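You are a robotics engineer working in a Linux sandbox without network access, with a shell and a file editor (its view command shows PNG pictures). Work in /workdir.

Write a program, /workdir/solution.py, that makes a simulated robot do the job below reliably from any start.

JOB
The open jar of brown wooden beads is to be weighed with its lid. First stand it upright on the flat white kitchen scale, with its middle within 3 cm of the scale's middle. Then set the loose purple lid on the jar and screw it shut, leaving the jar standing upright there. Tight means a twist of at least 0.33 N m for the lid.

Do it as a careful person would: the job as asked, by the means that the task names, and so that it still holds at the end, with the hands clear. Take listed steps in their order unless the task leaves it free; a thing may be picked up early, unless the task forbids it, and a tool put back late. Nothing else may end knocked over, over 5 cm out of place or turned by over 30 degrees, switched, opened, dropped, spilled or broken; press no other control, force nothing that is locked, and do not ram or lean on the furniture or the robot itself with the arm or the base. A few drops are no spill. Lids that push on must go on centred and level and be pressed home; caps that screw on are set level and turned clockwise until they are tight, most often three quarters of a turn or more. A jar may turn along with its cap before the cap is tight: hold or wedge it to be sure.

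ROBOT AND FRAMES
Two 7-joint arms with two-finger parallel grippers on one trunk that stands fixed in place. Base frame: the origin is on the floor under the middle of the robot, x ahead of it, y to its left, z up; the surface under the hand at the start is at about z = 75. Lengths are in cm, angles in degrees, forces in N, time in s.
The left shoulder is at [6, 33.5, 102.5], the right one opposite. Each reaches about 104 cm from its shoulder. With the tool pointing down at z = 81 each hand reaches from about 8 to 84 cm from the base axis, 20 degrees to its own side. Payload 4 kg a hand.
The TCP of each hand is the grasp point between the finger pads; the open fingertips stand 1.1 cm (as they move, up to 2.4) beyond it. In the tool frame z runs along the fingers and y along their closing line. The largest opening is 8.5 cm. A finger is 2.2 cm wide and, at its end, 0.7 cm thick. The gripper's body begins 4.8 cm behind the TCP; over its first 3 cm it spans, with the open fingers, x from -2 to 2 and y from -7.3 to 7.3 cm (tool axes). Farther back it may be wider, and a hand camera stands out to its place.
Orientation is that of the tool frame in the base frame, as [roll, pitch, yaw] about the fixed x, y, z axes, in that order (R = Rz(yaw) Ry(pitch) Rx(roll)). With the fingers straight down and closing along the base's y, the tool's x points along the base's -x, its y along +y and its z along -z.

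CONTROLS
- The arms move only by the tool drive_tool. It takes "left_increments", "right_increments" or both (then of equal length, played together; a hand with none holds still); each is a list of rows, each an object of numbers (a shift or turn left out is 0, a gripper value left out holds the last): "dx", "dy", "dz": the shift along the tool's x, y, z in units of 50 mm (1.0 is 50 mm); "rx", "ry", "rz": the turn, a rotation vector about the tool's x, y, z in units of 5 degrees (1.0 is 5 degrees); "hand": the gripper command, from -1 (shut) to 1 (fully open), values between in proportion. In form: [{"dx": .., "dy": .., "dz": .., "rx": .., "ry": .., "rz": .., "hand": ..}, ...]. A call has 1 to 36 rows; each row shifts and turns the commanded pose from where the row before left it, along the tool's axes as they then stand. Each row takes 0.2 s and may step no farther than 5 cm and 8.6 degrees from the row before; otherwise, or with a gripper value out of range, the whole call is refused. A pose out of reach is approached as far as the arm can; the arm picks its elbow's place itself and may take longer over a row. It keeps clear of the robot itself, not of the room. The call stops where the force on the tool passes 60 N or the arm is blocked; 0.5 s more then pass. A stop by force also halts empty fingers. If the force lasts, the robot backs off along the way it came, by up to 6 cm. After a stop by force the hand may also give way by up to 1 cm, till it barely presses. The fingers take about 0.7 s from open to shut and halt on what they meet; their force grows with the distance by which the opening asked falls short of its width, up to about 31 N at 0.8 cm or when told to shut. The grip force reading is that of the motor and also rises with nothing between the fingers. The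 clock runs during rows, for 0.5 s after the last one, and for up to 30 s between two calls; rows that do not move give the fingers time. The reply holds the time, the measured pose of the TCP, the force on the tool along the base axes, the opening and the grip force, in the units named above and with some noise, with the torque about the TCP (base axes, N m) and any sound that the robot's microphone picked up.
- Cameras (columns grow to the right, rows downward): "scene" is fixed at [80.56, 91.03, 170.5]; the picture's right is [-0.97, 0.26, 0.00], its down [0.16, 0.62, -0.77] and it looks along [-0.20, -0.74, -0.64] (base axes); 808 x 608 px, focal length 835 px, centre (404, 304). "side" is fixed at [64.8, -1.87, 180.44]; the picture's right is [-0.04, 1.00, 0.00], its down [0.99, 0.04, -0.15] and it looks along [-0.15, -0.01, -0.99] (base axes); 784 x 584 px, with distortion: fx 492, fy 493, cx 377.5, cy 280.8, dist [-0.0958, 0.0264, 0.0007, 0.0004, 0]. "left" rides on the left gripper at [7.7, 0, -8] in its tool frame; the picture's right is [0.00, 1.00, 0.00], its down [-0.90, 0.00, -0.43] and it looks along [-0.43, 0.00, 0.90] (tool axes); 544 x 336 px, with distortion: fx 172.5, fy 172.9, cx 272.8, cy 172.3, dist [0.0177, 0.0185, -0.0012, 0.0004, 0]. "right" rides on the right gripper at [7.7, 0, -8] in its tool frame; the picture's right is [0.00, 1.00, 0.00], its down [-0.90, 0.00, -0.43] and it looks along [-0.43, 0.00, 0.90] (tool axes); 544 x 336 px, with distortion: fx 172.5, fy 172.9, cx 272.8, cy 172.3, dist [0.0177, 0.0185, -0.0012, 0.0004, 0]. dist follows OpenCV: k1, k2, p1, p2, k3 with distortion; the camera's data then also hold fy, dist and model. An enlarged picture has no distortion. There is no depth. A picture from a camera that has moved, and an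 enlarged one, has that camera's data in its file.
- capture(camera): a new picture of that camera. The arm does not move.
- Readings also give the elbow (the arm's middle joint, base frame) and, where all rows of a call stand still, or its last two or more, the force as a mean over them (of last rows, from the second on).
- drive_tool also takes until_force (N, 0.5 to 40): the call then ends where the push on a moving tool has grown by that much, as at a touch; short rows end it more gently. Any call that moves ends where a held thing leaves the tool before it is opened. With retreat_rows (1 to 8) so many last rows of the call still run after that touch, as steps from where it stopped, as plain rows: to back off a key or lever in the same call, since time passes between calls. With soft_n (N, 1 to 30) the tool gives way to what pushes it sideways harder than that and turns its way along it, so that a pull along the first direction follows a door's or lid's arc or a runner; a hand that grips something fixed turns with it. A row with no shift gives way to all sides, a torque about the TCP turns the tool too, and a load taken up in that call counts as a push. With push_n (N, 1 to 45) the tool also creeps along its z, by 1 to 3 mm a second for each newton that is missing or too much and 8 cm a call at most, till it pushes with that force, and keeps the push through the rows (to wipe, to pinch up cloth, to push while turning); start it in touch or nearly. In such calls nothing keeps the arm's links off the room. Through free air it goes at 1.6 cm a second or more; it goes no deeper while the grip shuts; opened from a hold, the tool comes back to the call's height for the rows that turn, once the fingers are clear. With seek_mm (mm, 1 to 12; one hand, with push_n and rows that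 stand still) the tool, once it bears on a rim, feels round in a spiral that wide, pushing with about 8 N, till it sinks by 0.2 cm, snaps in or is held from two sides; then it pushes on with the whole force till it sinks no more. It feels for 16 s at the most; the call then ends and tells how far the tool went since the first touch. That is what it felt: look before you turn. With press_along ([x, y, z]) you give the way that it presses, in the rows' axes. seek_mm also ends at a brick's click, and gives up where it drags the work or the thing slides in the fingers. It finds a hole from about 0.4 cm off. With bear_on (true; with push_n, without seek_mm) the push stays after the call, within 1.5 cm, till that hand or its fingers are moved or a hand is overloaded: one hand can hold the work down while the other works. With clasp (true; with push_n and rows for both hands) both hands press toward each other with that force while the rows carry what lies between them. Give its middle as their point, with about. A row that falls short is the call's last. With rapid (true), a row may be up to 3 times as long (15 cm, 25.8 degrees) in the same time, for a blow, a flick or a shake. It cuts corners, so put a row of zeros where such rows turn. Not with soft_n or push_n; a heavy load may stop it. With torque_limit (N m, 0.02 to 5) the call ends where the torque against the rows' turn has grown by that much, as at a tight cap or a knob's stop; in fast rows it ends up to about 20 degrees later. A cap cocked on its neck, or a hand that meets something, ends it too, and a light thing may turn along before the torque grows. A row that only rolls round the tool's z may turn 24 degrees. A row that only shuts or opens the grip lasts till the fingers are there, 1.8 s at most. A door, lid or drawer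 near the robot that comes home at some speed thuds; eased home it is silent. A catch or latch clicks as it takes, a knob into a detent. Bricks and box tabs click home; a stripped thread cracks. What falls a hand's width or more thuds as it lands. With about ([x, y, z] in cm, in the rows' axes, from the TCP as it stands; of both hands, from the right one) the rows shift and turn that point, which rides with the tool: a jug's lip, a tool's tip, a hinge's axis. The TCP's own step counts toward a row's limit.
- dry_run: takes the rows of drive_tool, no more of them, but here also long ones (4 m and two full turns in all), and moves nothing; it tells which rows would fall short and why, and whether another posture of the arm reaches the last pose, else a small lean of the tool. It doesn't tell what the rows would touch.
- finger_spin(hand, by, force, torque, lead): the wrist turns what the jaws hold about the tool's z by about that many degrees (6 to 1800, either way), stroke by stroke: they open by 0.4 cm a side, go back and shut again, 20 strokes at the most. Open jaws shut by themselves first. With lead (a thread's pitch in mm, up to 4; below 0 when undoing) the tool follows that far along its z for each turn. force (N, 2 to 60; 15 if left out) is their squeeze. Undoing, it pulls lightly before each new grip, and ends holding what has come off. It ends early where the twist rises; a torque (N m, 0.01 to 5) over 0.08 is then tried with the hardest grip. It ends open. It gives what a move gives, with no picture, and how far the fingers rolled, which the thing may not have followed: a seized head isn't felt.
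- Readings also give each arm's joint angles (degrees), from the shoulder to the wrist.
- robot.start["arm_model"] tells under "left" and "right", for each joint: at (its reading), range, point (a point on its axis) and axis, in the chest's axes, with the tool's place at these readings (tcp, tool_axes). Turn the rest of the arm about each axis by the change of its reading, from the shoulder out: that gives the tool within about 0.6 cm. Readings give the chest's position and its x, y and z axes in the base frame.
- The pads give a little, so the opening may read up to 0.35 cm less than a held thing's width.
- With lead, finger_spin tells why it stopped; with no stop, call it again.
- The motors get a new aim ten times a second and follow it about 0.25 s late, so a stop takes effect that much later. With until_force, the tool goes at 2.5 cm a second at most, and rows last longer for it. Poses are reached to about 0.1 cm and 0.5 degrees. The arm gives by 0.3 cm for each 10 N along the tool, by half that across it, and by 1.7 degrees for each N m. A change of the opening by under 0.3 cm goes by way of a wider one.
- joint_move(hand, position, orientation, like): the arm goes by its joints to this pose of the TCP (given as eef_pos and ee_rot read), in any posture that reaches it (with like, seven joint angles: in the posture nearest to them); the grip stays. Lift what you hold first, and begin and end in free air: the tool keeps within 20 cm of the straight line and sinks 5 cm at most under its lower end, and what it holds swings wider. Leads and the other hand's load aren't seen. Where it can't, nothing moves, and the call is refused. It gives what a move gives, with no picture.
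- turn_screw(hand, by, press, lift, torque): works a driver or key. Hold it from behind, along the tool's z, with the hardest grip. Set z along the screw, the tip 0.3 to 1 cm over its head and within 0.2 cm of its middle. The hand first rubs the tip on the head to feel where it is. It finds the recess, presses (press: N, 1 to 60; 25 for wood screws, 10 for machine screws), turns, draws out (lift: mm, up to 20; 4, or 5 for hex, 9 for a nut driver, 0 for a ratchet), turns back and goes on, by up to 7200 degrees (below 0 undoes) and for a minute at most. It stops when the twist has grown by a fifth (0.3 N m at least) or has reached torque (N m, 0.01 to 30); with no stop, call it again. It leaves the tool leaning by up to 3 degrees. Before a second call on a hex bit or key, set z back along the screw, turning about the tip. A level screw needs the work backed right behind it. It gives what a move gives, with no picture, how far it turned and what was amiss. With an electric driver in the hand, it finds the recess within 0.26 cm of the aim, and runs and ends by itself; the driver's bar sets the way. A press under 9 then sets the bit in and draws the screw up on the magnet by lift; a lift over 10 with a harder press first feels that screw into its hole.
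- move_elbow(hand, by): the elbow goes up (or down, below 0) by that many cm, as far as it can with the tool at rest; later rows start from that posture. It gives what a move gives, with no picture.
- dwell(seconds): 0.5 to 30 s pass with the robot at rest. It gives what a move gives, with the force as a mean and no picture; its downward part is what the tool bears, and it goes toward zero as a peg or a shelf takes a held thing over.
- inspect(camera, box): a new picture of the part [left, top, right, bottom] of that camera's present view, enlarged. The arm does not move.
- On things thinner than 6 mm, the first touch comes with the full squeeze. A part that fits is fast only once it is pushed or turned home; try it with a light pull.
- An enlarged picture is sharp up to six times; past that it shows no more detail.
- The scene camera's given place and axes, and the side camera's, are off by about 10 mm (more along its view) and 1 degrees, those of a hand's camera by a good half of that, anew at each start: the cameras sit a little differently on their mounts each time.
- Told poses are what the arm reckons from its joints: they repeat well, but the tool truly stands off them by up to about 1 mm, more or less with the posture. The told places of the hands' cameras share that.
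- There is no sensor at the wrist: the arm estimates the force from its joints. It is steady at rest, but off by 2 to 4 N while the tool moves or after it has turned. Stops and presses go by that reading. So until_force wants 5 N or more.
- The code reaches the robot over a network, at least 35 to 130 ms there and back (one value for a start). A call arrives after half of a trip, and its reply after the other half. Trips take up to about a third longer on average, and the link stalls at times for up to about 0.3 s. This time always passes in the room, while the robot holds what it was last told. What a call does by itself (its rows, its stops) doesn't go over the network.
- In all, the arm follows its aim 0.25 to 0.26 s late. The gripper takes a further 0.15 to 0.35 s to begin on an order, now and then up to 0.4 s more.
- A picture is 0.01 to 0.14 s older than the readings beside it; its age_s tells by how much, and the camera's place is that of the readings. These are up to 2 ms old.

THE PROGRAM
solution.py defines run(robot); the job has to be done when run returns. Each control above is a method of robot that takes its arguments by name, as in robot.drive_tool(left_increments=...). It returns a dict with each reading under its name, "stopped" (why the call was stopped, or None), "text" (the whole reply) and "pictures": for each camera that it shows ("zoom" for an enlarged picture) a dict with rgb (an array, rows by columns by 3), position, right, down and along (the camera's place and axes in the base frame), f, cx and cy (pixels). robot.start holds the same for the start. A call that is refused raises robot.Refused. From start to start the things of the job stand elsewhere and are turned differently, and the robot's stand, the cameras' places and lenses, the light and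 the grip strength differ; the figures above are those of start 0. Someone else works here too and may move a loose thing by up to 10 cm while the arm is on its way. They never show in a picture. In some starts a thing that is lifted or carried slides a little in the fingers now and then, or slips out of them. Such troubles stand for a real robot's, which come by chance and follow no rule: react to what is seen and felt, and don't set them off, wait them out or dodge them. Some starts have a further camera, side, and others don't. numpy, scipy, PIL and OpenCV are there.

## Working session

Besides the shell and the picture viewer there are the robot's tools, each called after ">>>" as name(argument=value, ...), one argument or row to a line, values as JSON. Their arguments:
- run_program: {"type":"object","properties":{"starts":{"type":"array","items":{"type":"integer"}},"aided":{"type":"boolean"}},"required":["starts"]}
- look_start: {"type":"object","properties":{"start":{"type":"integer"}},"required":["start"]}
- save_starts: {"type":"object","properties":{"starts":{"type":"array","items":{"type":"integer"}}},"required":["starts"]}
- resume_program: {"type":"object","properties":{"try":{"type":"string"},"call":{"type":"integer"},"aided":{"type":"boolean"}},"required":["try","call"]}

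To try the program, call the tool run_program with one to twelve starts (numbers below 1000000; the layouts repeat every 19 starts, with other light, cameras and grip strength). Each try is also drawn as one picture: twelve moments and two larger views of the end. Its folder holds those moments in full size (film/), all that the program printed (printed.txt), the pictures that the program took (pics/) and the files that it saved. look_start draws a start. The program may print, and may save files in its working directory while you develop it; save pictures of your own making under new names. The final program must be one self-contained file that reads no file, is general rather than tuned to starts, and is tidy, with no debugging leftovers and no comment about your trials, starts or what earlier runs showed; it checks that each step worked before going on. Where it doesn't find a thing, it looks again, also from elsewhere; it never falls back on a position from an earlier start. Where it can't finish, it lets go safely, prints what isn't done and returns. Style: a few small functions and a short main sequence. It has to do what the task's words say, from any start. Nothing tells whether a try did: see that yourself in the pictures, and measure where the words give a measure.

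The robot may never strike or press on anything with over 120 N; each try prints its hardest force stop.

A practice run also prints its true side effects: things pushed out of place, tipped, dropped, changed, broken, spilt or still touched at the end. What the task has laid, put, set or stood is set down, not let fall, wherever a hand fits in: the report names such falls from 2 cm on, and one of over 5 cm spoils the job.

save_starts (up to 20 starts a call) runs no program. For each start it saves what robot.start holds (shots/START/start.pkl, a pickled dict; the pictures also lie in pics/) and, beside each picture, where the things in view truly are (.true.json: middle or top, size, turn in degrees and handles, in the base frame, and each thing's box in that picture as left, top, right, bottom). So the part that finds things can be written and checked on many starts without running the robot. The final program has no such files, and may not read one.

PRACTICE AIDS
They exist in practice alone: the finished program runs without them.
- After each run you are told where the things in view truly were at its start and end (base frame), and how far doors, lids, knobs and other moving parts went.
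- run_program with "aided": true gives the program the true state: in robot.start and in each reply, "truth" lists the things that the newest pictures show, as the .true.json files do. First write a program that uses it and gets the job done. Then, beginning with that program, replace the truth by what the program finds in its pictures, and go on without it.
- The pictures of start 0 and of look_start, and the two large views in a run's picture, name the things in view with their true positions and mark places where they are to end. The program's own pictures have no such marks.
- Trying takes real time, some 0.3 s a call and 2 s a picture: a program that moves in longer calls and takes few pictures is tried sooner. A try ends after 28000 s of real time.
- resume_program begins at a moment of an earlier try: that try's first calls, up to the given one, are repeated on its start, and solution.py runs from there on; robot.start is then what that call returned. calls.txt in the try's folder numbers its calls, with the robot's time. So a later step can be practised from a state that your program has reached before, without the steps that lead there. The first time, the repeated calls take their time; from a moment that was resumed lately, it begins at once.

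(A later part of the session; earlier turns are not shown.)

>>> run_program(
  starts=[13,14,16,17,18,2,7],
  aided=true,
)

```text
start 13: the program ran to its end; ended at 182 s after 145 calls; force stops 0; side effects: none; picture: runs/021_start13/film.png
truly, at the start (base frame, cm): bead jar middle [39.1, -13.3, 79.6], turned -115.0 degrees; kitchen scale middle [78.0, 6.0, 75.9], turned -86.0 degrees; winder crank middle [55.3, 24.5, 80.2], turned to 0.0 degrees (shut 0.0, open 360.0); lid middle [53.0, 0.0, 75.7], turned -90.0 degrees; winder spool middle [65.4, 24.5, 80.7], turned to 0.0 degrees (shut 0.0, open 360.0); kitchen scale tare button middle [69.8, -0.1, 76.9], slid to -0.0 (shut 0.0, open 0.2); index card middle [68.0, -15.0, 75.1], turned -85.0 degrees
truly, at the end (base frame, cm): bead jar middle [77.9, 6.2, 81.4], turned -144.0 degrees; kitchen scale middle [78.0, 6.0, 75.9], turned -86.0 degrees; lid middle [77.9, 6.2, 86.0], turned -82.0 degrees; index card middle [68.0, -15.0, 75.1], turned -85.0 degrees; kitchen scale tare button middle [69.8, -0.1, 76.9], slid to -0.0 (shut 0.0, open 0.2); rubber stamp middle [83.0, -18.0, 78.9], turned -82.0 degrees; winder spool middle [65.4, 24.5, 80.7], turned to 0.0 degrees (shut 0.0, open 360.0); glue pot switch middle [94.4, -10.0, 77.0], turned to 12.0 degrees (shut 12.0, open -12.0); winder crank middle [55.3, 24.5, 80.2], turned to 0.0 degrees (shut 0.0, open 360.0); left bead box latch middle [66.4, -39.2, 75.6], turned to 70.0 degrees (shut 0.0, open 70.0); desk lamp middle [102.6, 19.0, 97.8], turned -78.0 degrees; glue pot middle [101.0, -10.0, 77.8], turned -90.0 degrees; bead box lid middle [70.7, -46.7, 76.1], turned to 184.0 degrees (shut 0.0, open 184.0); right bead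 box latch middle [62.2, -48.4, 75.6], turned to 70.0 degrees (shut 0.0, open 70.0); ink pad middle [105.0, -31.0, 75.8], turned -90.0 degrees
truly, parts that move: winder crank turns from 0 (shut) to 360 (open) degrees: 0 at the start, 0 to 0 on the way, 0 at the end; winder spool turns from 0 (shut) to 360 (open) degrees: 0 at the start, 0 to 0 on the way, 0 at the end; kitchen scale tare button slides from 0 (shut) to 2 (open) mm: -0 at the start, -0 to -0 on the way, -0 at the end; left bead box latch turns from 0 (shut) to 70 (open) degrees: 70 at the start, 70 to 70 on the way, 70 at the end; right bead box latch turns from 0 (shut) to 70 (open) degrees: 70 at the start, 70 to 70 on the way, 70 at the end; bead box lid turns from 0 (shut) to 184 (open) degrees: 184 at the start, 184 to 184 on the way, 184 at the end; glue pot switch turns from 12 (shut) to -12 (open) degrees: 12 at the start, 12 to 12 on the way, 12 at the end; desk lamp switch slides from 0 (shut) to 2 (open) mm: -0 at the start, -0 to -0 on the way, -0 at the end
The jar stands 0.2 cm from the middle of the scale.
INJECT at 1.1 off the scale
Setback: the left hand did not get to its place: injected.
The lid is not where it was; looking again.
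The lid stopped after 270 degrees, at 0.00 N m.

start 14: the program ran to its end; ended at 210 s after 151 calls; force stops 0; side effects: none; picture: runs/021_start14/film.png
truly, at the start (base frame, cm): bead jar middle [52.1, -7.6, 79.6], turned -102.0 degrees; kitchen scale middle [78.0, 11.0, 75.9], turned -86.0 degrees; index card middle [68.0, -10.0, 75.1], turned -85.0 degrees; winder crank middle [55.3, 29.5, 80.2], turned to 0.0 degrees (shut 0.0, open 360.0); left bead box latch middle [66.5, -34.2, 75.6], turned to 70.0 degrees (shut 0.0, open 70.0); lid middle [53.0, 5.0, 75.7], turned -90.0 degrees; right bead box latch middle [62.3, -43.3, 75.6], turned to 70.0 degrees (shut 0.0, open 70.0); winder spool middle [65.4, 29.5, 80.7], turned to 0.0 degrees (shut 0.0, open 360.0); bead box lid middle [70.7, -41.7, 76.1], turned to 184.0 degrees (shut 0.0, open 184.0); kitchen scale tare button middle [69.8, 4.9, 76.9], slid to -0.0 (shut 0.0, open 0.2); rubber stamp middle [83.0, -13.0, 78.9], turned -82.0 degrees
truly, at the end (base frame, cm): bead jar middle [77.9, 11.2, 81.4], turned -107.0 degrees; kitchen scale middle [78.0, 11.0, 75.9], turned -86.0 degrees; lid middle [77.9, 11.2, 86.0], turned -111.0 degrees; index card middle [68.0, -10.0, 75.1], turned -85.0 degrees; kitchen scale tare button middle [69.8, 4.9, 76.9], slid to -0.0 (shut 0.0, open 0.2); rubber stamp middle [83.0, -13.0, 78.9], turned -82.0 degrees; winder spool middle [65.4, 29.5, 80.7], turned to 0.0 degrees (shut 0.0, open 360.0); glue pot switch middle [94.4, -5.0, 77.0], turned to 12.0 degrees (shut 12.0, open -12.0); winder crank middle [55.3, 29.5, 80.2], turned to 0.0 degrees (shut 0.0, open 360.0); left bead box latch middle [66.5, -34.2, 75.6], turned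 to 70.0 degrees (shut 0.0, open 70.0); desk lamp middle [102.6, 24.0, 97.8], turned -78.0 degrees; glue pot middle [101.0, -5.0, 77.8], turned -90.0 degrees; bead box lid middle [70.7, -41.7, 76.1], turned to 184.0 degrees (shut 0.0, open 184.0); right bead box latch middle [62.3, -43.3, 75.6], turned to 70.0 degrees (shut 0.0, open 70.0); ink pad middle [105.0, -26.0, 75.8], turned -90.0 degrees
truly, parts that move: winder crank turns from 0 (shut) to 360 (open) degrees: 0 at the start, 0 to 0 on the way, 0 at the end; left bead box latch turns from 0 (shut) to 70 (open) degrees: 70 at the start, 70 to 70 on the way, 70 at the end; right bead box latch turns from 0 (shut) to 70 (open) degrees: 70 at the start, 70 to 70 on the way, 70 at the end; winder spool turns from 0 (shut) to 360 (open) degrees: 0 at the start, 0 to 0 on the way, 0 at the end; bead box lid turns from 0 (shut) to 184 (open) degrees: 184 at the start, 184 to 184 on the way, 184 at the end; kitchen scale tare button slides from 0 (shut) to 2 (open) mm: -0 at the start, -0 to -0 on the way, -0 at the end; glue pot switch turns from 12 (shut) to -12 (open) degrees: 12 at the start, 12 to 12 on the way, 12 at the end; desk lamp switch slides from 0 (shut) to 2 (open) mm: -0 at the start, -0 to -0 on the way, -0 at the end
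The jar stands 0.3 cm from the middle of the scale.
INJECT at 2.0 off the scale
Setback: the left hand did not get to its place: injected.
The lid is not where it was; looking again.
The lid lies askew or upside down; taking it back to the free table.
The lid stopped after 270 degrees, at 0.00 N m.

start 16: the program ran to its end; ended at 205 s after 152 calls; force stops 0; side effects: none; picture: runs/021_start16/film.png
truly, at the start (base frame, cm): bead jar middle [53.6, -18.3, 79.6], turned -87.0 degrees; kitchen scale middle [78.0, 16.0, 75.9], turned -86.0 degrees; lid middle [53.0, 10.0, 75.7], turned -90.0 degrees; right bead box latch middle [62.2, -38.4, 75.6], turned to 70.0 degrees (shut 0.0, open 70.0); winder crank middle [55.3, 34.5, 80.2], turned to 0.0 degrees (shut 0.0, open 360.0); left bead box latch middle [66.4, -29.2, 75.6], turned to 70.0 degrees (shut 0.0, open 70.0); bead box lid middle [70.7, -36.7, 76.1], turned to 184.0 degrees (shut 0.0, open 184.0); winder spool middle [65.4, 34.5, 80.7], turned to 0.0 degrees (shut 0.0, open 360.0); kitchen scale tare button middle [69.8, 9.9, 76.9], slid to -0.0 (shut 0.0, open 0.2); index card middle [68.0, -5.0, 75.1], turned -85.0 degrees
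truly, at the end (base frame, cm): bead jar middle [78.2, 16.2, 81.4], turned -88.0 degrees; kitchen scale middle [78.0, 16.0, 75.9], turned -86.0 degrees; lid middle [78.2, 16.2, 86.0], turned -120.0 degrees; index card middle [68.0, -5.0, 75.1], turned -85.0 degrees; kitchen scale tare button middle [69.8, 9.9, 76.9], slid to -0.0 (shut 0.0, open 0.2); rubber stamp middle [83.0, -8.0, 78.9], turned -82.0 degrees; winder spool middle [65.4, 34.5, 80.7], turned to 0.0 degrees (shut 0.0, open 360.0); glue pot switch middle [94.4, 0.0, 77.0], turned to 12.0 degrees (shut 12.0, open -12.0); winder crank middle [55.3, 34.5, 80.2], turned to 0.0 degrees (shut 0.0, open 360.0); left bead box latch middle [66.4, -29.2, 75.6], turned to 70.0 degrees (shut 0.0, open 70.0); desk lamp middle [102.6, 29.0, 97.8], turned -78.0 degrees; glue pot middle [101.0, 0.0, 77.8], turned -90.0 degrees; desk lamp switch middle [110.6, 25.9, 77.2], slid to -0.0 (shut 0.0, open 0.2); bead box lid middle [70.7, -36.7, 76.1], turned to 184.0 degrees (shut 0.0, open 184.0); right bead box latch middle [62.2, -38.4, 75.6], turned to 70.0 degrees (shut 0.0, open 70.0); ink pad middle [105.0, -21.0, 75.8], turned -90.0 degrees
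truly, parts that move: right bead box latch turns from 0 (shut) to 70 (open) degrees: 70 at the start, 70 to 70 on the way, 70 at the end; winder crank turns from 0 (shut) to 360 (open) degrees: 0 at the start, 0 to 0 on the way, 0 at the end; left bead box latch turns from 0 (shut) to 70 (open) degrees: 70 at the start, 70 to 70 on the way, 70 at the end; bead box lid turns from 0 (shut) to 184 (open) degrees: 184 at the start, 184 to 184 on the way, 184 at the end; winder spool turns from 0 (shut) to 360 (open) degrees: 0 at the start, 0 to 0 on the way, 0 at the end; kitchen scale tare button slides from 0 (shut) to 2 (open) mm: -0 at the start, -0 to -0 on the way, -0 at the end; glue pot switch turns from 12 (shut) to -12 (open) degrees: 12 at the start, 12 to 12 on the way, 12 at the end; desk lamp switch slides from 0 (shut) to 2 (open) mm: -0 at the start, -0 to -0 on the way, -0 at the end
The jar stands 0.3 cm from the middle of the scale.
INJECT at 1.2 off the scale
Setback: the left hand did not get to its place: injected.
The lid is not where it was; looking again.
The lid lies askew or upside down; taking it back to the free table.
The lid stopped after 270 degrees, at 0.00 N m.

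start 17: the program ran to its end; ended at 218 s after 172 calls; force stops 0; side effects: none; picture: runs/021_start17/film.png
truly, at the start (base frame, cm): bead jar middle [56.7, -16.8, 79.6], turned -121.0 degrees; kitchen scale middle [78.0, 16.0, 75.9], turned -86.0 degrees; lid middle [53.0, 10.0, 75.7], turned -90.0 degrees; winder crank middle [55.3, 34.5, 80.2], turned to 0.0 degrees (shut 0.0, open 360.0); winder spool middle [65.4, 34.5, 80.7], turned to 0.0 degrees (shut 0.0, open 360.0); kitchen scale tare button middle [69.8, 9.9, 76.9], slid to -0.0 (shut 0.0, open 0.2); left bead box latch middle [66.4, -29.2, 75.6], turned to 70.0 degrees (shut 0.0, open 70.0); right bead box latch middle [62.2, -38.4, 75.6], turned to 70.0 degrees (shut 0.0, open 70.0); bead box lid middle [70.7, -36.7, 76.1], turned to 184.0 degrees (shut 0.0, open 184.0); index card middle [68.0, -5.0, 75.1], turned -85.0 degrees
truly, at the end (base frame, cm): bead jar middle [78.1, 16.1, 81.4], turned -122.0 degrees; kitchen scale middle [78.0, 16.0, 75.9], turned -86.0 degrees; lid middle [78.1, 16.1, 86.0], turned -113.0 degrees; index card middle [68.0, -5.0, 75.1], turned -85.0 degrees; kitchen scale tare button middle [69.8, 9.9, 76.9], slid to -0.0 (shut 0.0, open 0.2); rubber stamp middle [83.0, -8.0, 78.9], turned -82.0 degrees; winder spool middle [65.4, 34.5, 80.7], turned to 0.0 degrees (shut 0.0, open 360.0); glue pot switch middle [94.4, 0.0, 77.0], turned to 12.0 degrees (shut 12.0, open -12.0); winder crank middle [55.3, 34.5, 80.2], turned to 0.0 degrees (shut 0.0, open 360.0); left bead box latch middle [66.4, -29.2, 75.6], turned to 70.0 degrees (shut 0.0, open 70.0); desk lamp middle [102.6, 29.0, 97.8], turned -78.0 degrees; glue pot middle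 [101.0, 0.0, 77.8], turned -90.0 degrees; desk lamp switch middle [110.6, 25.9, 77.2], slid to -0.0 (shut 0.0, open 0.2); bead box lid middle [70.7, -36.7, 76.1], turned to 184.0 degrees (shut 0.0, open 184.0); right bead box latch middle [62.2, -38.4, 75.6], turned to 70.0 degrees (shut 0.0, open 70.0); ink pad middle [105.0, -21.0, 75.8], turned -90.0 degrees
truly, parts that move: winder crank turns from 0 (shut) to 360 (open) degrees: 0 at the start, 0 to 0 on the way, 0 at the end; winder spool turns from 0 (shut) to 360 (open) degrees: 0 at the start, 0 to 0 on the way, 0 at the end; kitchen scale tare button slides from 0 (shut) to 2 (open) mm: -0 at the start, -0 to -0 on the way, -0 at the end; left bead box latch turns from 0 (shut) to 70 (open) degrees: 70 at the start, 70 to 70 on the way, 70 at the end; right bead box latch turns from 0 (shut) to 70 (open) degrees: 70 at the start, 70 to 70 on the way, 70 at the end; bead box lid turns from 0 (shut) to 184 (open) degrees: 184 at the start, 184 to 184 on the way, 184 at the end; glue pot switch turns from 12 (shut) to -12 (open) degrees: 12 at the start, 12 to 12 on the way, 12 at the end; desk lamp switch slides from 0 (shut) to 2 (open) mm: -0 at the start, -0 to -0 on the way, -0 at the end
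The jar stands 0.1 cm from the middle of the scale.
INJECT at 1.0 off the scale
Setback: the left hand did not get to its place: injected.
The lid is not where it was; looking again.
The lid lies askew or upside down; taking it back to the free table.
The lid stopped after 270 degrees, at 0.00 N m.

start 18: the program ran to its end; ended at 209 s after 149 calls; force stops 0; side effects: none; picture: runs/021_start18/film.png
truly, at the start (base frame, cm): bead jar middle [56.9, -3.9, 79.6], turned -31.0 degrees; kitchen scale middle [83.0, 11.0, 75.9], turned -86.0 degrees; winder crank middle [60.3, 29.5, 80.2], turned to 0.0 degrees (shut 0.0, open 360.0); winder spool middle [70.4, 29.5, 80.7], turned to 0.0 degrees (shut 0.0, open 360.0); lid middle [58.0, 5.0, 75.7], turned -90.0 degrees; kitchen scale tare button middle [74.8, 4.9, 76.9], slid to -0.0 (shut 0.0, open 0.2)
truly, at the end (base frame, cm): bead jar middle [82.8, 11.2, 81.4], turned -32.0 degrees; kitchen scale middle [83.0, 11.0, 75.9], turned -86.0 degrees; lid middle [82.8, 11.2, 86.0], turned -113.0 degrees; index card middle [73.0, -10.0, 75.1], turned -85.0 degrees; kitchen scale tare button middle [74.8, 4.9, 76.9], slid to -0.0 (shut 0.0, open 0.2); rubber stamp middle [88.0, -13.0, 78.9], turned -82.0 degrees; winder spool middle [70.4, 29.5, 80.7], turned to 0.0 degrees (shut 0.0, open 360.0); glue pot switch middle [99.4, -5.0, 77.0], turned to 12.0 degrees (shut 12.0, open -12.0); winder crank middle [60.3, 29.5, 80.2], turned to 0.0 degrees (shut 0.0, open 360.0); left bead box latch middle [71.4, -34.2, 75.6], turned to 70.0 degrees (shut 0.0, open 70.0); desk lamp middle [107.6, 24.0, 97.8], turned -78.0 degrees; glue pot middle [106.0, -5.0, 77.8], turned -90.0 degrees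; desk lamp switch middle [115.6, 20.9, 77.2], slid to -0.0 (shut 0.0, open 0.2); bead box lid middle [75.7, -41.7, 76.1], turned to 184.0 degrees (shut 0.0, open 184.0); right bead box latch middle [67.2, -43.4, 75.6], turned to 70.0 degrees (shut 0.0, open 70.0); ink pad middle [110.0, -26.0, 75.8], turned -90.0 degrees
truly, parts that move: winder crank turns from 0 (shut) to 360 (open) degrees: 0 at the start, 0 to 0 on the way, 0 at the end; winder spool turns from 0 (shut) to 360 (open) degrees: 0 at the start, 0 to 0 on the way, 0 at the end; kitchen scale tare button slides from 0 (shut) to 2 (open) mm: -0 at the start, -0 to -0 on the way, -0 at the end; left bead box latch turns from 0 (shut) to 70 (open) degrees: 70 at the start, 70 to 70 on the way, 70 at the end; right bead box latch turns from 0 (shut) to 70 (open) degrees: 70 at the start, 70 to 70 on the way, 70 at the end; bead box lid turns from 0 (shut) to 184 (open) degrees: 184 at the start, 184 to 184 on the way, 184 at the end; glue pot switch turns from 12 (shut) to -12 (open) degrees: 12 at the start, 12 to 12 on the way, 12 at the end; desk lamp switch slides from 0 (shut) to 2 (open) mm: -0 at the start, -0 to -0 on the way, -0 at the end
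The jar stands 0.2 cm from the middle of the scale.
INJECT at 1.5 off the scale
Setback: the left hand did not get to its place: injected.
The lid is not where it was; looking again.
The lid lies askew or upside down; taking it back to the free table.
The lid stopped after 270 degrees, at 0.00 N m.

start 2: the program ran to its end; ended at 213 s after 154 calls; force stops 0; side effects: none; picture: runs/021_start2/film.png
truly, at the start (base frame, cm): bead jar middle [55.6, -28.4, 79.6], turned 152.0 degrees; kitchen scale middle [70.6, 9.4, 75.9], turned 167.0 degrees; lid middle [53.0, 5.0, 75.7], turned -90.0 degrees; winder crank middle [55.3, 29.5, 80.2], turned to 0.0 degrees (shut 0.0, open 360.0); kitchen scale tare button middle [67.1, 19.0, 76.9], slid to -0.0 (shut 0.0, open 0.2); winder spool middle [65.4, 29.5, 80.7], turned to 0.0 degrees (shut 0.0, open 360.0); index card middle [68.0, -10.0, 75.1], turned -85.0 degrees; right bead box latch middle [62.2, -43.4, 75.6], turned to 70.0 degrees (shut 0.0, open 70.0); left bead box latch middle [66.4, -34.2, 75.6], turned to 70.0 degrees (shut 0.0, open 70.0)
truly, at the end (base frame, cm): bead jar middle [70.9, 9.7, 81.4], turned 150.0 degrees; kitchen scale middle [70.6, 9.4, 75.9], turned 167.0 degrees; lid middle [70.9, 9.7, 86.0], turned -99.0 degrees; index card middle [68.0, -10.0, 75.1], turned -85.0 degrees; kitchen scale tare button middle [67.1, 19.0, 76.9], slid to -0.0 (shut 0.0, open 0.2); winder spool middle [65.4, 29.5, 80.7], turned to 0.0 degrees (shut 0.0, open 360.0); rubber stamp middle [83.0, -13.0, 78.9], turned -82.0 degrees; winder crank middle [55.3, 29.5, 80.2], turned to 0.0 degrees (shut 0.0, open 360.0); left bead box latch middle [66.4, -34.2, 75.6], turned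 to 70.0 degrees (shut 0.0, open 70.0); glue pot switch middle [94.4, -5.0, 77.0], turned to 12.0 degrees (shut 12.0, open -12.0); glue pot middle [101.0, -5.0, 77.8], turned -90.0 degrees; bead box lid middle [70.7, -41.7, 76.1], turned to 184.0 degrees (shut 0.0, open 184.0); right bead box latch middle [62.2, -43.4, 75.6], turned to 70.0 degrees (shut 0.0, open 70.0); desk lamp middle [102.6, 24.0, 97.8], turned -78.0 degrees
truly, parts that move: winder crank turns from 0 (shut) to 360 (open) degrees: 0 at the start, 0 to 0 on the way, 0 at the end; kitchen scale tare button slides from 0 (shut) to 2 (open) mm: -0 at the start, -0 to -0 on the way, -0 at the end; winder spool turns from 0 (shut) to 360 (open) degrees: 0 at the start, 0 to 0 on the way, 0 at the end; right bead box latch turns from 0 (shut) to 70 (open) degrees: 70 at the start, 70 to 70 on the way, 70 at the end; left bead box latch turns from 0 (shut) to 70 (open) degrees: 70 at the start, 70 to 70 on the way, 70 at the end; bead box lid turns from 0 (shut) to 184 (open) degrees: 184 at the start, 184 to 184 on the way, 184 at the end; glue pot switch turns from 12 (shut) to -12 (open) degrees: 12 at the start, 12 to 12 on the way, 12 at the end; desk lamp switch slides from 0 (shut) to 2 (open) mm: -0 at the start, -0 to -0 on the way, -0 at the end
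The jar stands 0.2 cm from the middle of the scale.
INJECT at 2.4 off the scale
Setback: the left hand did not get to its place: injected.
The lid is not where it was; looking again.
The lid lies askew or upside down; taking it back to the free table.
The lid stopped after 270 degrees, at 0.00 N m.

start 7: the program ran to its end; ended at 174 s after 132 calls; force stops 0; side effects: none; picture: runs/021_start7/film.png
truly, at the start (base frame, cm): bead jar middle [50.6, -4.4, 79.6], turned -167.0 degrees; kitchen scale middle [78.0, 11.0, 75.9], turned -86.0 degrees; winder crank middle [55.3, 29.5, 80.2], turned to 0.0 degrees (shut 0.0, open 360.0); winder spool middle [65.4, 29.5, 80.7], turned to 0.0 degrees (shut 0.0, open 360.0); lid middle [53.0, 5.0, 75.7], turned -90.0 degrees; kitchen scale tare button middle [69.8, 4.9, 76.9], slid to -0.0 (shut 0.0, open 0.2); index card middle [68.0, -10.0, 75.1], turned -85.0 degrees; left bead box latch middle [66.4, -34.2, 75.6], turned to 70.0 degrees (shut 0.0, open 70.0)
truly, at the end (base frame, cm): bead jar middle [78.4, 11.2, 81.4], turned -172.0 degrees; kitchen scale middle [78.0, 11.0, 75.9], turned -86.0 degrees; lid middle [78.4, 11.2, 86.0], turned -92.0 degrees; index card middle [68.0, -10.0, 75.1], turned -85.0 degrees; kitchen scale tare button middle [69.8, 4.9, 76.9], slid to -0.0 (shut 0.0, open 0.2); rubber stamp middle [83.0, -13.0, 78.9], turned -82.0 degrees; winder spool middle [65.4, 29.5, 80.7], turned to 0.0 degrees (shut 0.0, open 360.0); glue pot switch middle [94.4, -5.0, 77.0], turned to 12.0 degrees (shut 12.0, open -12.0); winder crank middle [55.3, 29.5, 80.2], turned to 0.0 degrees (shut 0.0, open 360.0); left bead box latch middle [66.4, -34.2, 75.6], turned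 to 70.0 degrees (shut 0.0, open 70.0); desk lamp middle [102.6, 24.0, 97.8], turned -78.0 degrees; glue pot middle [101.0, -5.0, 77.8], turned -90.0 degrees; bead box lid middle [70.7, -41.7, 76.1], turned to 184.0 degrees (shut 0.0, open 184.0); ink pad middle [105.0, -26.0, 75.8], turned -90.0 degrees; right bead box latch middle [62.2, -43.4, 75.6], turned to 70.0 degrees (shut 0.0, open 70.0); elastic cord hank middle [90.2, -42.1, 75.5], turned -90.0 degrees
truly, parts that move: winder crank turns from 0 (shut) to 360 (open) degrees: 0 at the start, 0 to 0 on the way, 0 at the end; winder spool turns from 0 (shut) to 360 (open) degrees: 0 at the start, 0 to 0 on the way, 0 at the end; kitchen scale tare button slides from 0 (shut) to 2 (open) mm: -0 at the start, -0 to -0 on the way, -0 at the end; left bead box latch turns from 0 (shut) to 70 (open) degrees: 70 at the start, 70 to 70 on the way, 70 at the end; right bead box latch turns from 0 (shut) to 70 (open) degrees: 70 at the start, 70 to 70 on the way, 70 at the end; bead box lid turns from 0 (shut) to 184 (open) degrees: 184 at the start, 184 to 184 on the way, 184 at the end; glue pot switch turns from 12 (shut) to -12 (open) degrees: 12 at the start, 12 to 12 on the way, 12 at the end; desk lamp switch slides from 0 (shut) to 2 (open) mm: -0 at the start, -0 to -0 on the way, -0 at the end
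The jar stands 0.2 cm from the middle of the scale.
INJECT at 0.8 off the scale
Setback: the left hand did not get to its place: injected.
The lid is not where it was; looking again.
The lid stopped after 270 degrees, at 0.00 N m.
```

```bash
cd /workdir && for d in runs/021_*; do echo "== $d"; awk '/INJECT/{f=1} f' $d/trace.txt | awk '/# touch/{exit} 1' | grep -E 'look.* lid .*q[01]|lies' | sed -E 's/guess \[[^]]*\] -> //' | cut -c5-110; done
```

```text
== runs/021_start13
look43 left lid [72.27 20.97 76.46] q0.54 tilt 0.0 TRUE [67.4  5.1 78.3] tilt 0
look44 left lid [67.67  5.18 77.96] q0.98 tilt 0.0 TRUE [67.4  5.1 78.3] tilt 0
look45 left lid [67.48  5.13 78.08] q0.99 tilt 0.0 TRUE [67.4  5.1 78.3] tilt 0
look46 left lid [67.49  5.14 78.06] q1.00 tilt 0.0 TRUE [67.4  5.1 78.3] tilt 0
 lid lies 1.0 False False
  t141 l [67.14  5.26 78.72] az -21.7 lean 35.3 w 7.08 0.6 F [-1.1, 0.1, 2.2] q [29, 49, 6, 97, 42, -2, -4
== runs/021_start14
look39 left lid [66.11 10.26 77.56] q0.89 tilt 0.0 TRUE [66.2  9.9 76.4] tilt 36
look40 left lid [65.99 10.06 77.51] q0.59 tilt 0.0 TRUE [66.2  9.9 76.4] tilt 36
look41 left lid [66.04 10.06 77.48] q0.58 tilt 0.0 TRUE [66.2  9.9 76.4] tilt 36
 lid lies 0.5777777777777777 False False
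  t134 l [65.55 10.   77.76] az 1.9 lean 34.9 w 7.01 0.3 F [-0.7, 0.7, 0.9] q [44, 50, 22, 100, 49, 3, -83
== runs/021_start16
look39 left lid [65.97 15.19 77.01] q0.86 tilt 0.0 TRUE [65.6 15.  76.5] tilt 28
look40 left lid [65.7  15.13 77.23] q0.80 tilt 0.0 TRUE [65.6 15.  76.5] tilt 28
look41 left lid [65.67 15.13 77.12] q0.77 tilt 0.0 TRUE [65.6 15.  76.5] tilt 28
 lid lies 0.7666666666666667 False False
  t130 l [65.18 15.11 77.5 ] az 2.5 lean 35.0 w 7.08 0.0 F [-0.9, 0.3, -0.4] q [41, 50, 25, 106, 22, -4, -
== runs/021_start17
look40 left lid [66.03 16.93 77.53] q0.68 tilt 0.0 TRUE [65.8 16.8 76.4] tilt 33
look41 left lid [72.4  31.28 76.12] q0.54 tilt 0.0 TRUE [65.8 16.8 76.4] tilt 33
look42 left lid [75.55 34.73 74.97] q0.24 tilt 0.0 TRUE [65.8 16.8 76.4] tilt 33
look43 right lid [71.37 34.13 74.43] q0.47 tilt 0.0 TRUE [65.8 16.8 76.4] tilt 33
look44 right lid [65.59 20.91 72.96] q0.32 tilt 0.0 TRUE [65.8 16.8 76.4] tilt 33
look45 right lid [71.6  38.91 74.36] q0.16 tilt 0.0 TRUE [65.8 16.8 76.4] tilt 33
look46 side lid [67.96 35.31 66.17] q0.43 tilt 0.0 TRUE [65.8 16.8 76.4] tilt 33
look47 side lid [63.98 17.39 75.06] q0.42 tilt 0.0 TRUE [65.8 16.8 76.4] tilt 33
look49 scene lid [64.35 17.4  74.44] q0.40 tilt 0.0 TRUE [65.8 16.8 76.4] tilt 33
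look50 scene lid [ 96.02 -12.28  79.81] q0.27 tilt 0.0 TRUE [65.8 16.8 76.4] tilt 33
look51 scene lid [ 96.02 -15.49  79.69] q0.30 tilt 0.0 TRUE [65.8 16.8 76.4] tilt 33
look52 left lid [71.65 29.98 77.48] q0.41 tilt 0.0 TRUE [65.8 16.8 76.4] tilt 33
look53 left lid [66.36 16.84 76.9 ] q0.84 tilt 0.0 TRUE [65.8 16.8 76.4] tilt 33
look54 left lid [65.9  16.78 77.52] q0.67 tilt 0.0 TRUE [65.8 16.8 76.4] tilt 33
look55 left lid [65.85 16.77 77.42] q0.71 tilt 0.0 TRUE [65.8 16.8 76.4] tilt 33
 lid lies 0.7111111111111111 False False
  t142 l [65.28 16.76 77.72] az 2.0 lean 34.9 w 7.0 0.4 F [-2.4, 0.4, -0.2] q [38, 49, 24, 107, 24, -5, -5
== runs/021_start18
look38 left lid [71.24  9.98 77.31] q0.93 tilt 0.0 TRUE [70.9  9.7 76.5] tilt 32
look39 left lid [71.07  9.92 77.37] q0.71 tilt 0.0 TRUE [70.9  9.7 76.5] tilt 32
look40 left lid [71.06  9.88 77.29] q0.70 tilt 0.0 TRUE [70.9  9.7 76.5] tilt 32
 lid lies 0.7 False False
  t134 l [70.59  9.81 77.78] az 2.1 lean 35.3 w 6.98 0.3 F [0.1, -3.6, 0.5] q [38, 53, 18, 91, 29, 8, -60]
== runs/021_start2
look40 left lid [60.46  8.9  77.35] q0.83 tilt 0.0 TRUE [60.4  8.9 76.2] tilt 29
look41 left lid [60.43  8.85 77.49] q0.78 tilt 0.0 TRUE [60.4  8.9 76.2] tilt 29
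look42 left lid [60.46  8.87 77.37] q0.76 tilt 0.0 TRUE [60.4  8.9 76.2] tilt 29
 lid lies 0.7555555555555555 False False
  t138 l [59.97  8.97 77.62] az -10.3 lean 35.3 w 7.04 0.8 F [0.1, 2.5, -1.1] q [52, 50, 34, 113, 43, -15,
== runs/021_start7
look39 left lid [71.47 11.79 77.97] q0.96 tilt 0.0 TRUE [71.2 11.5 78.3] tilt 0
look40 left lid [71.21 11.56 78.1 ] q1.00 tilt 0.0 TRUE [71.2 11.5 78.3] tilt 0
look41 left lid [71.17 11.57 78.14] q1.00 tilt 0.0 TRUE [71.2 11.5 78.3] tilt 0
 lid lies 1.0 False False
  t136 l [70.71 11.76 78.74] az -22.0 lean 35.4 w 7.1 0.1 F [-0.7, 1.3, 2.1] q [14, 50, -4, 95, 61, 0, -55
```

```bash
cd /workdir; ls dev runs | head -80; cat dev/build.sh; wc -l dev/main.py
```

```text
dev:
base.py
build.sh
coll.py
exp.py
geo.py
inj_edge.py
inj_flip.py
inj_jar.py
inj_lid.py
kin.py
looks.py
main.py
main_v1.py
main_v2.py
main_v3.py
main_v4.py
mont.py
sum.sh
t1.py
t2.py
t3.py
t4.py
t5.py
t6.py
t7.py
t8.py
t_flip.py
t_free.py
trace.py
vis.py
x1.py

runs:
002_start0
003_start0
004_start0
005_start0
006_start0
007_start0
009_start1
010_start0
010_start12
010_start2
010_start3
010_start6
010_start7
011_start0
012_start0
013_start12
013_start3
013_start4
013_start6
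014_start10
014_start11
014_start13
014_start14
014_start15
014_start16
014_start17
014_start18
014_start5
014_start8
014_start9
015_start14
015_start39
015_start40
015_start41
015_start42
015_start43
015_start44
015_start45
015_start46
015_start47
015_start48
015_start49
016_start1
016_start11
016_start13
016_start16
#!/bin/bash
cd /workdir
if [ "$1" = final ]; then grep -v '# DEBUG' dev/main.py > solution.py; else cat dev/main.py dev/trace.py $2 > solution.py; fi
python3 -c "import ast;ast.parse(open('solution.py').read())" && wc -l solution.py
833 dev/main.py
```

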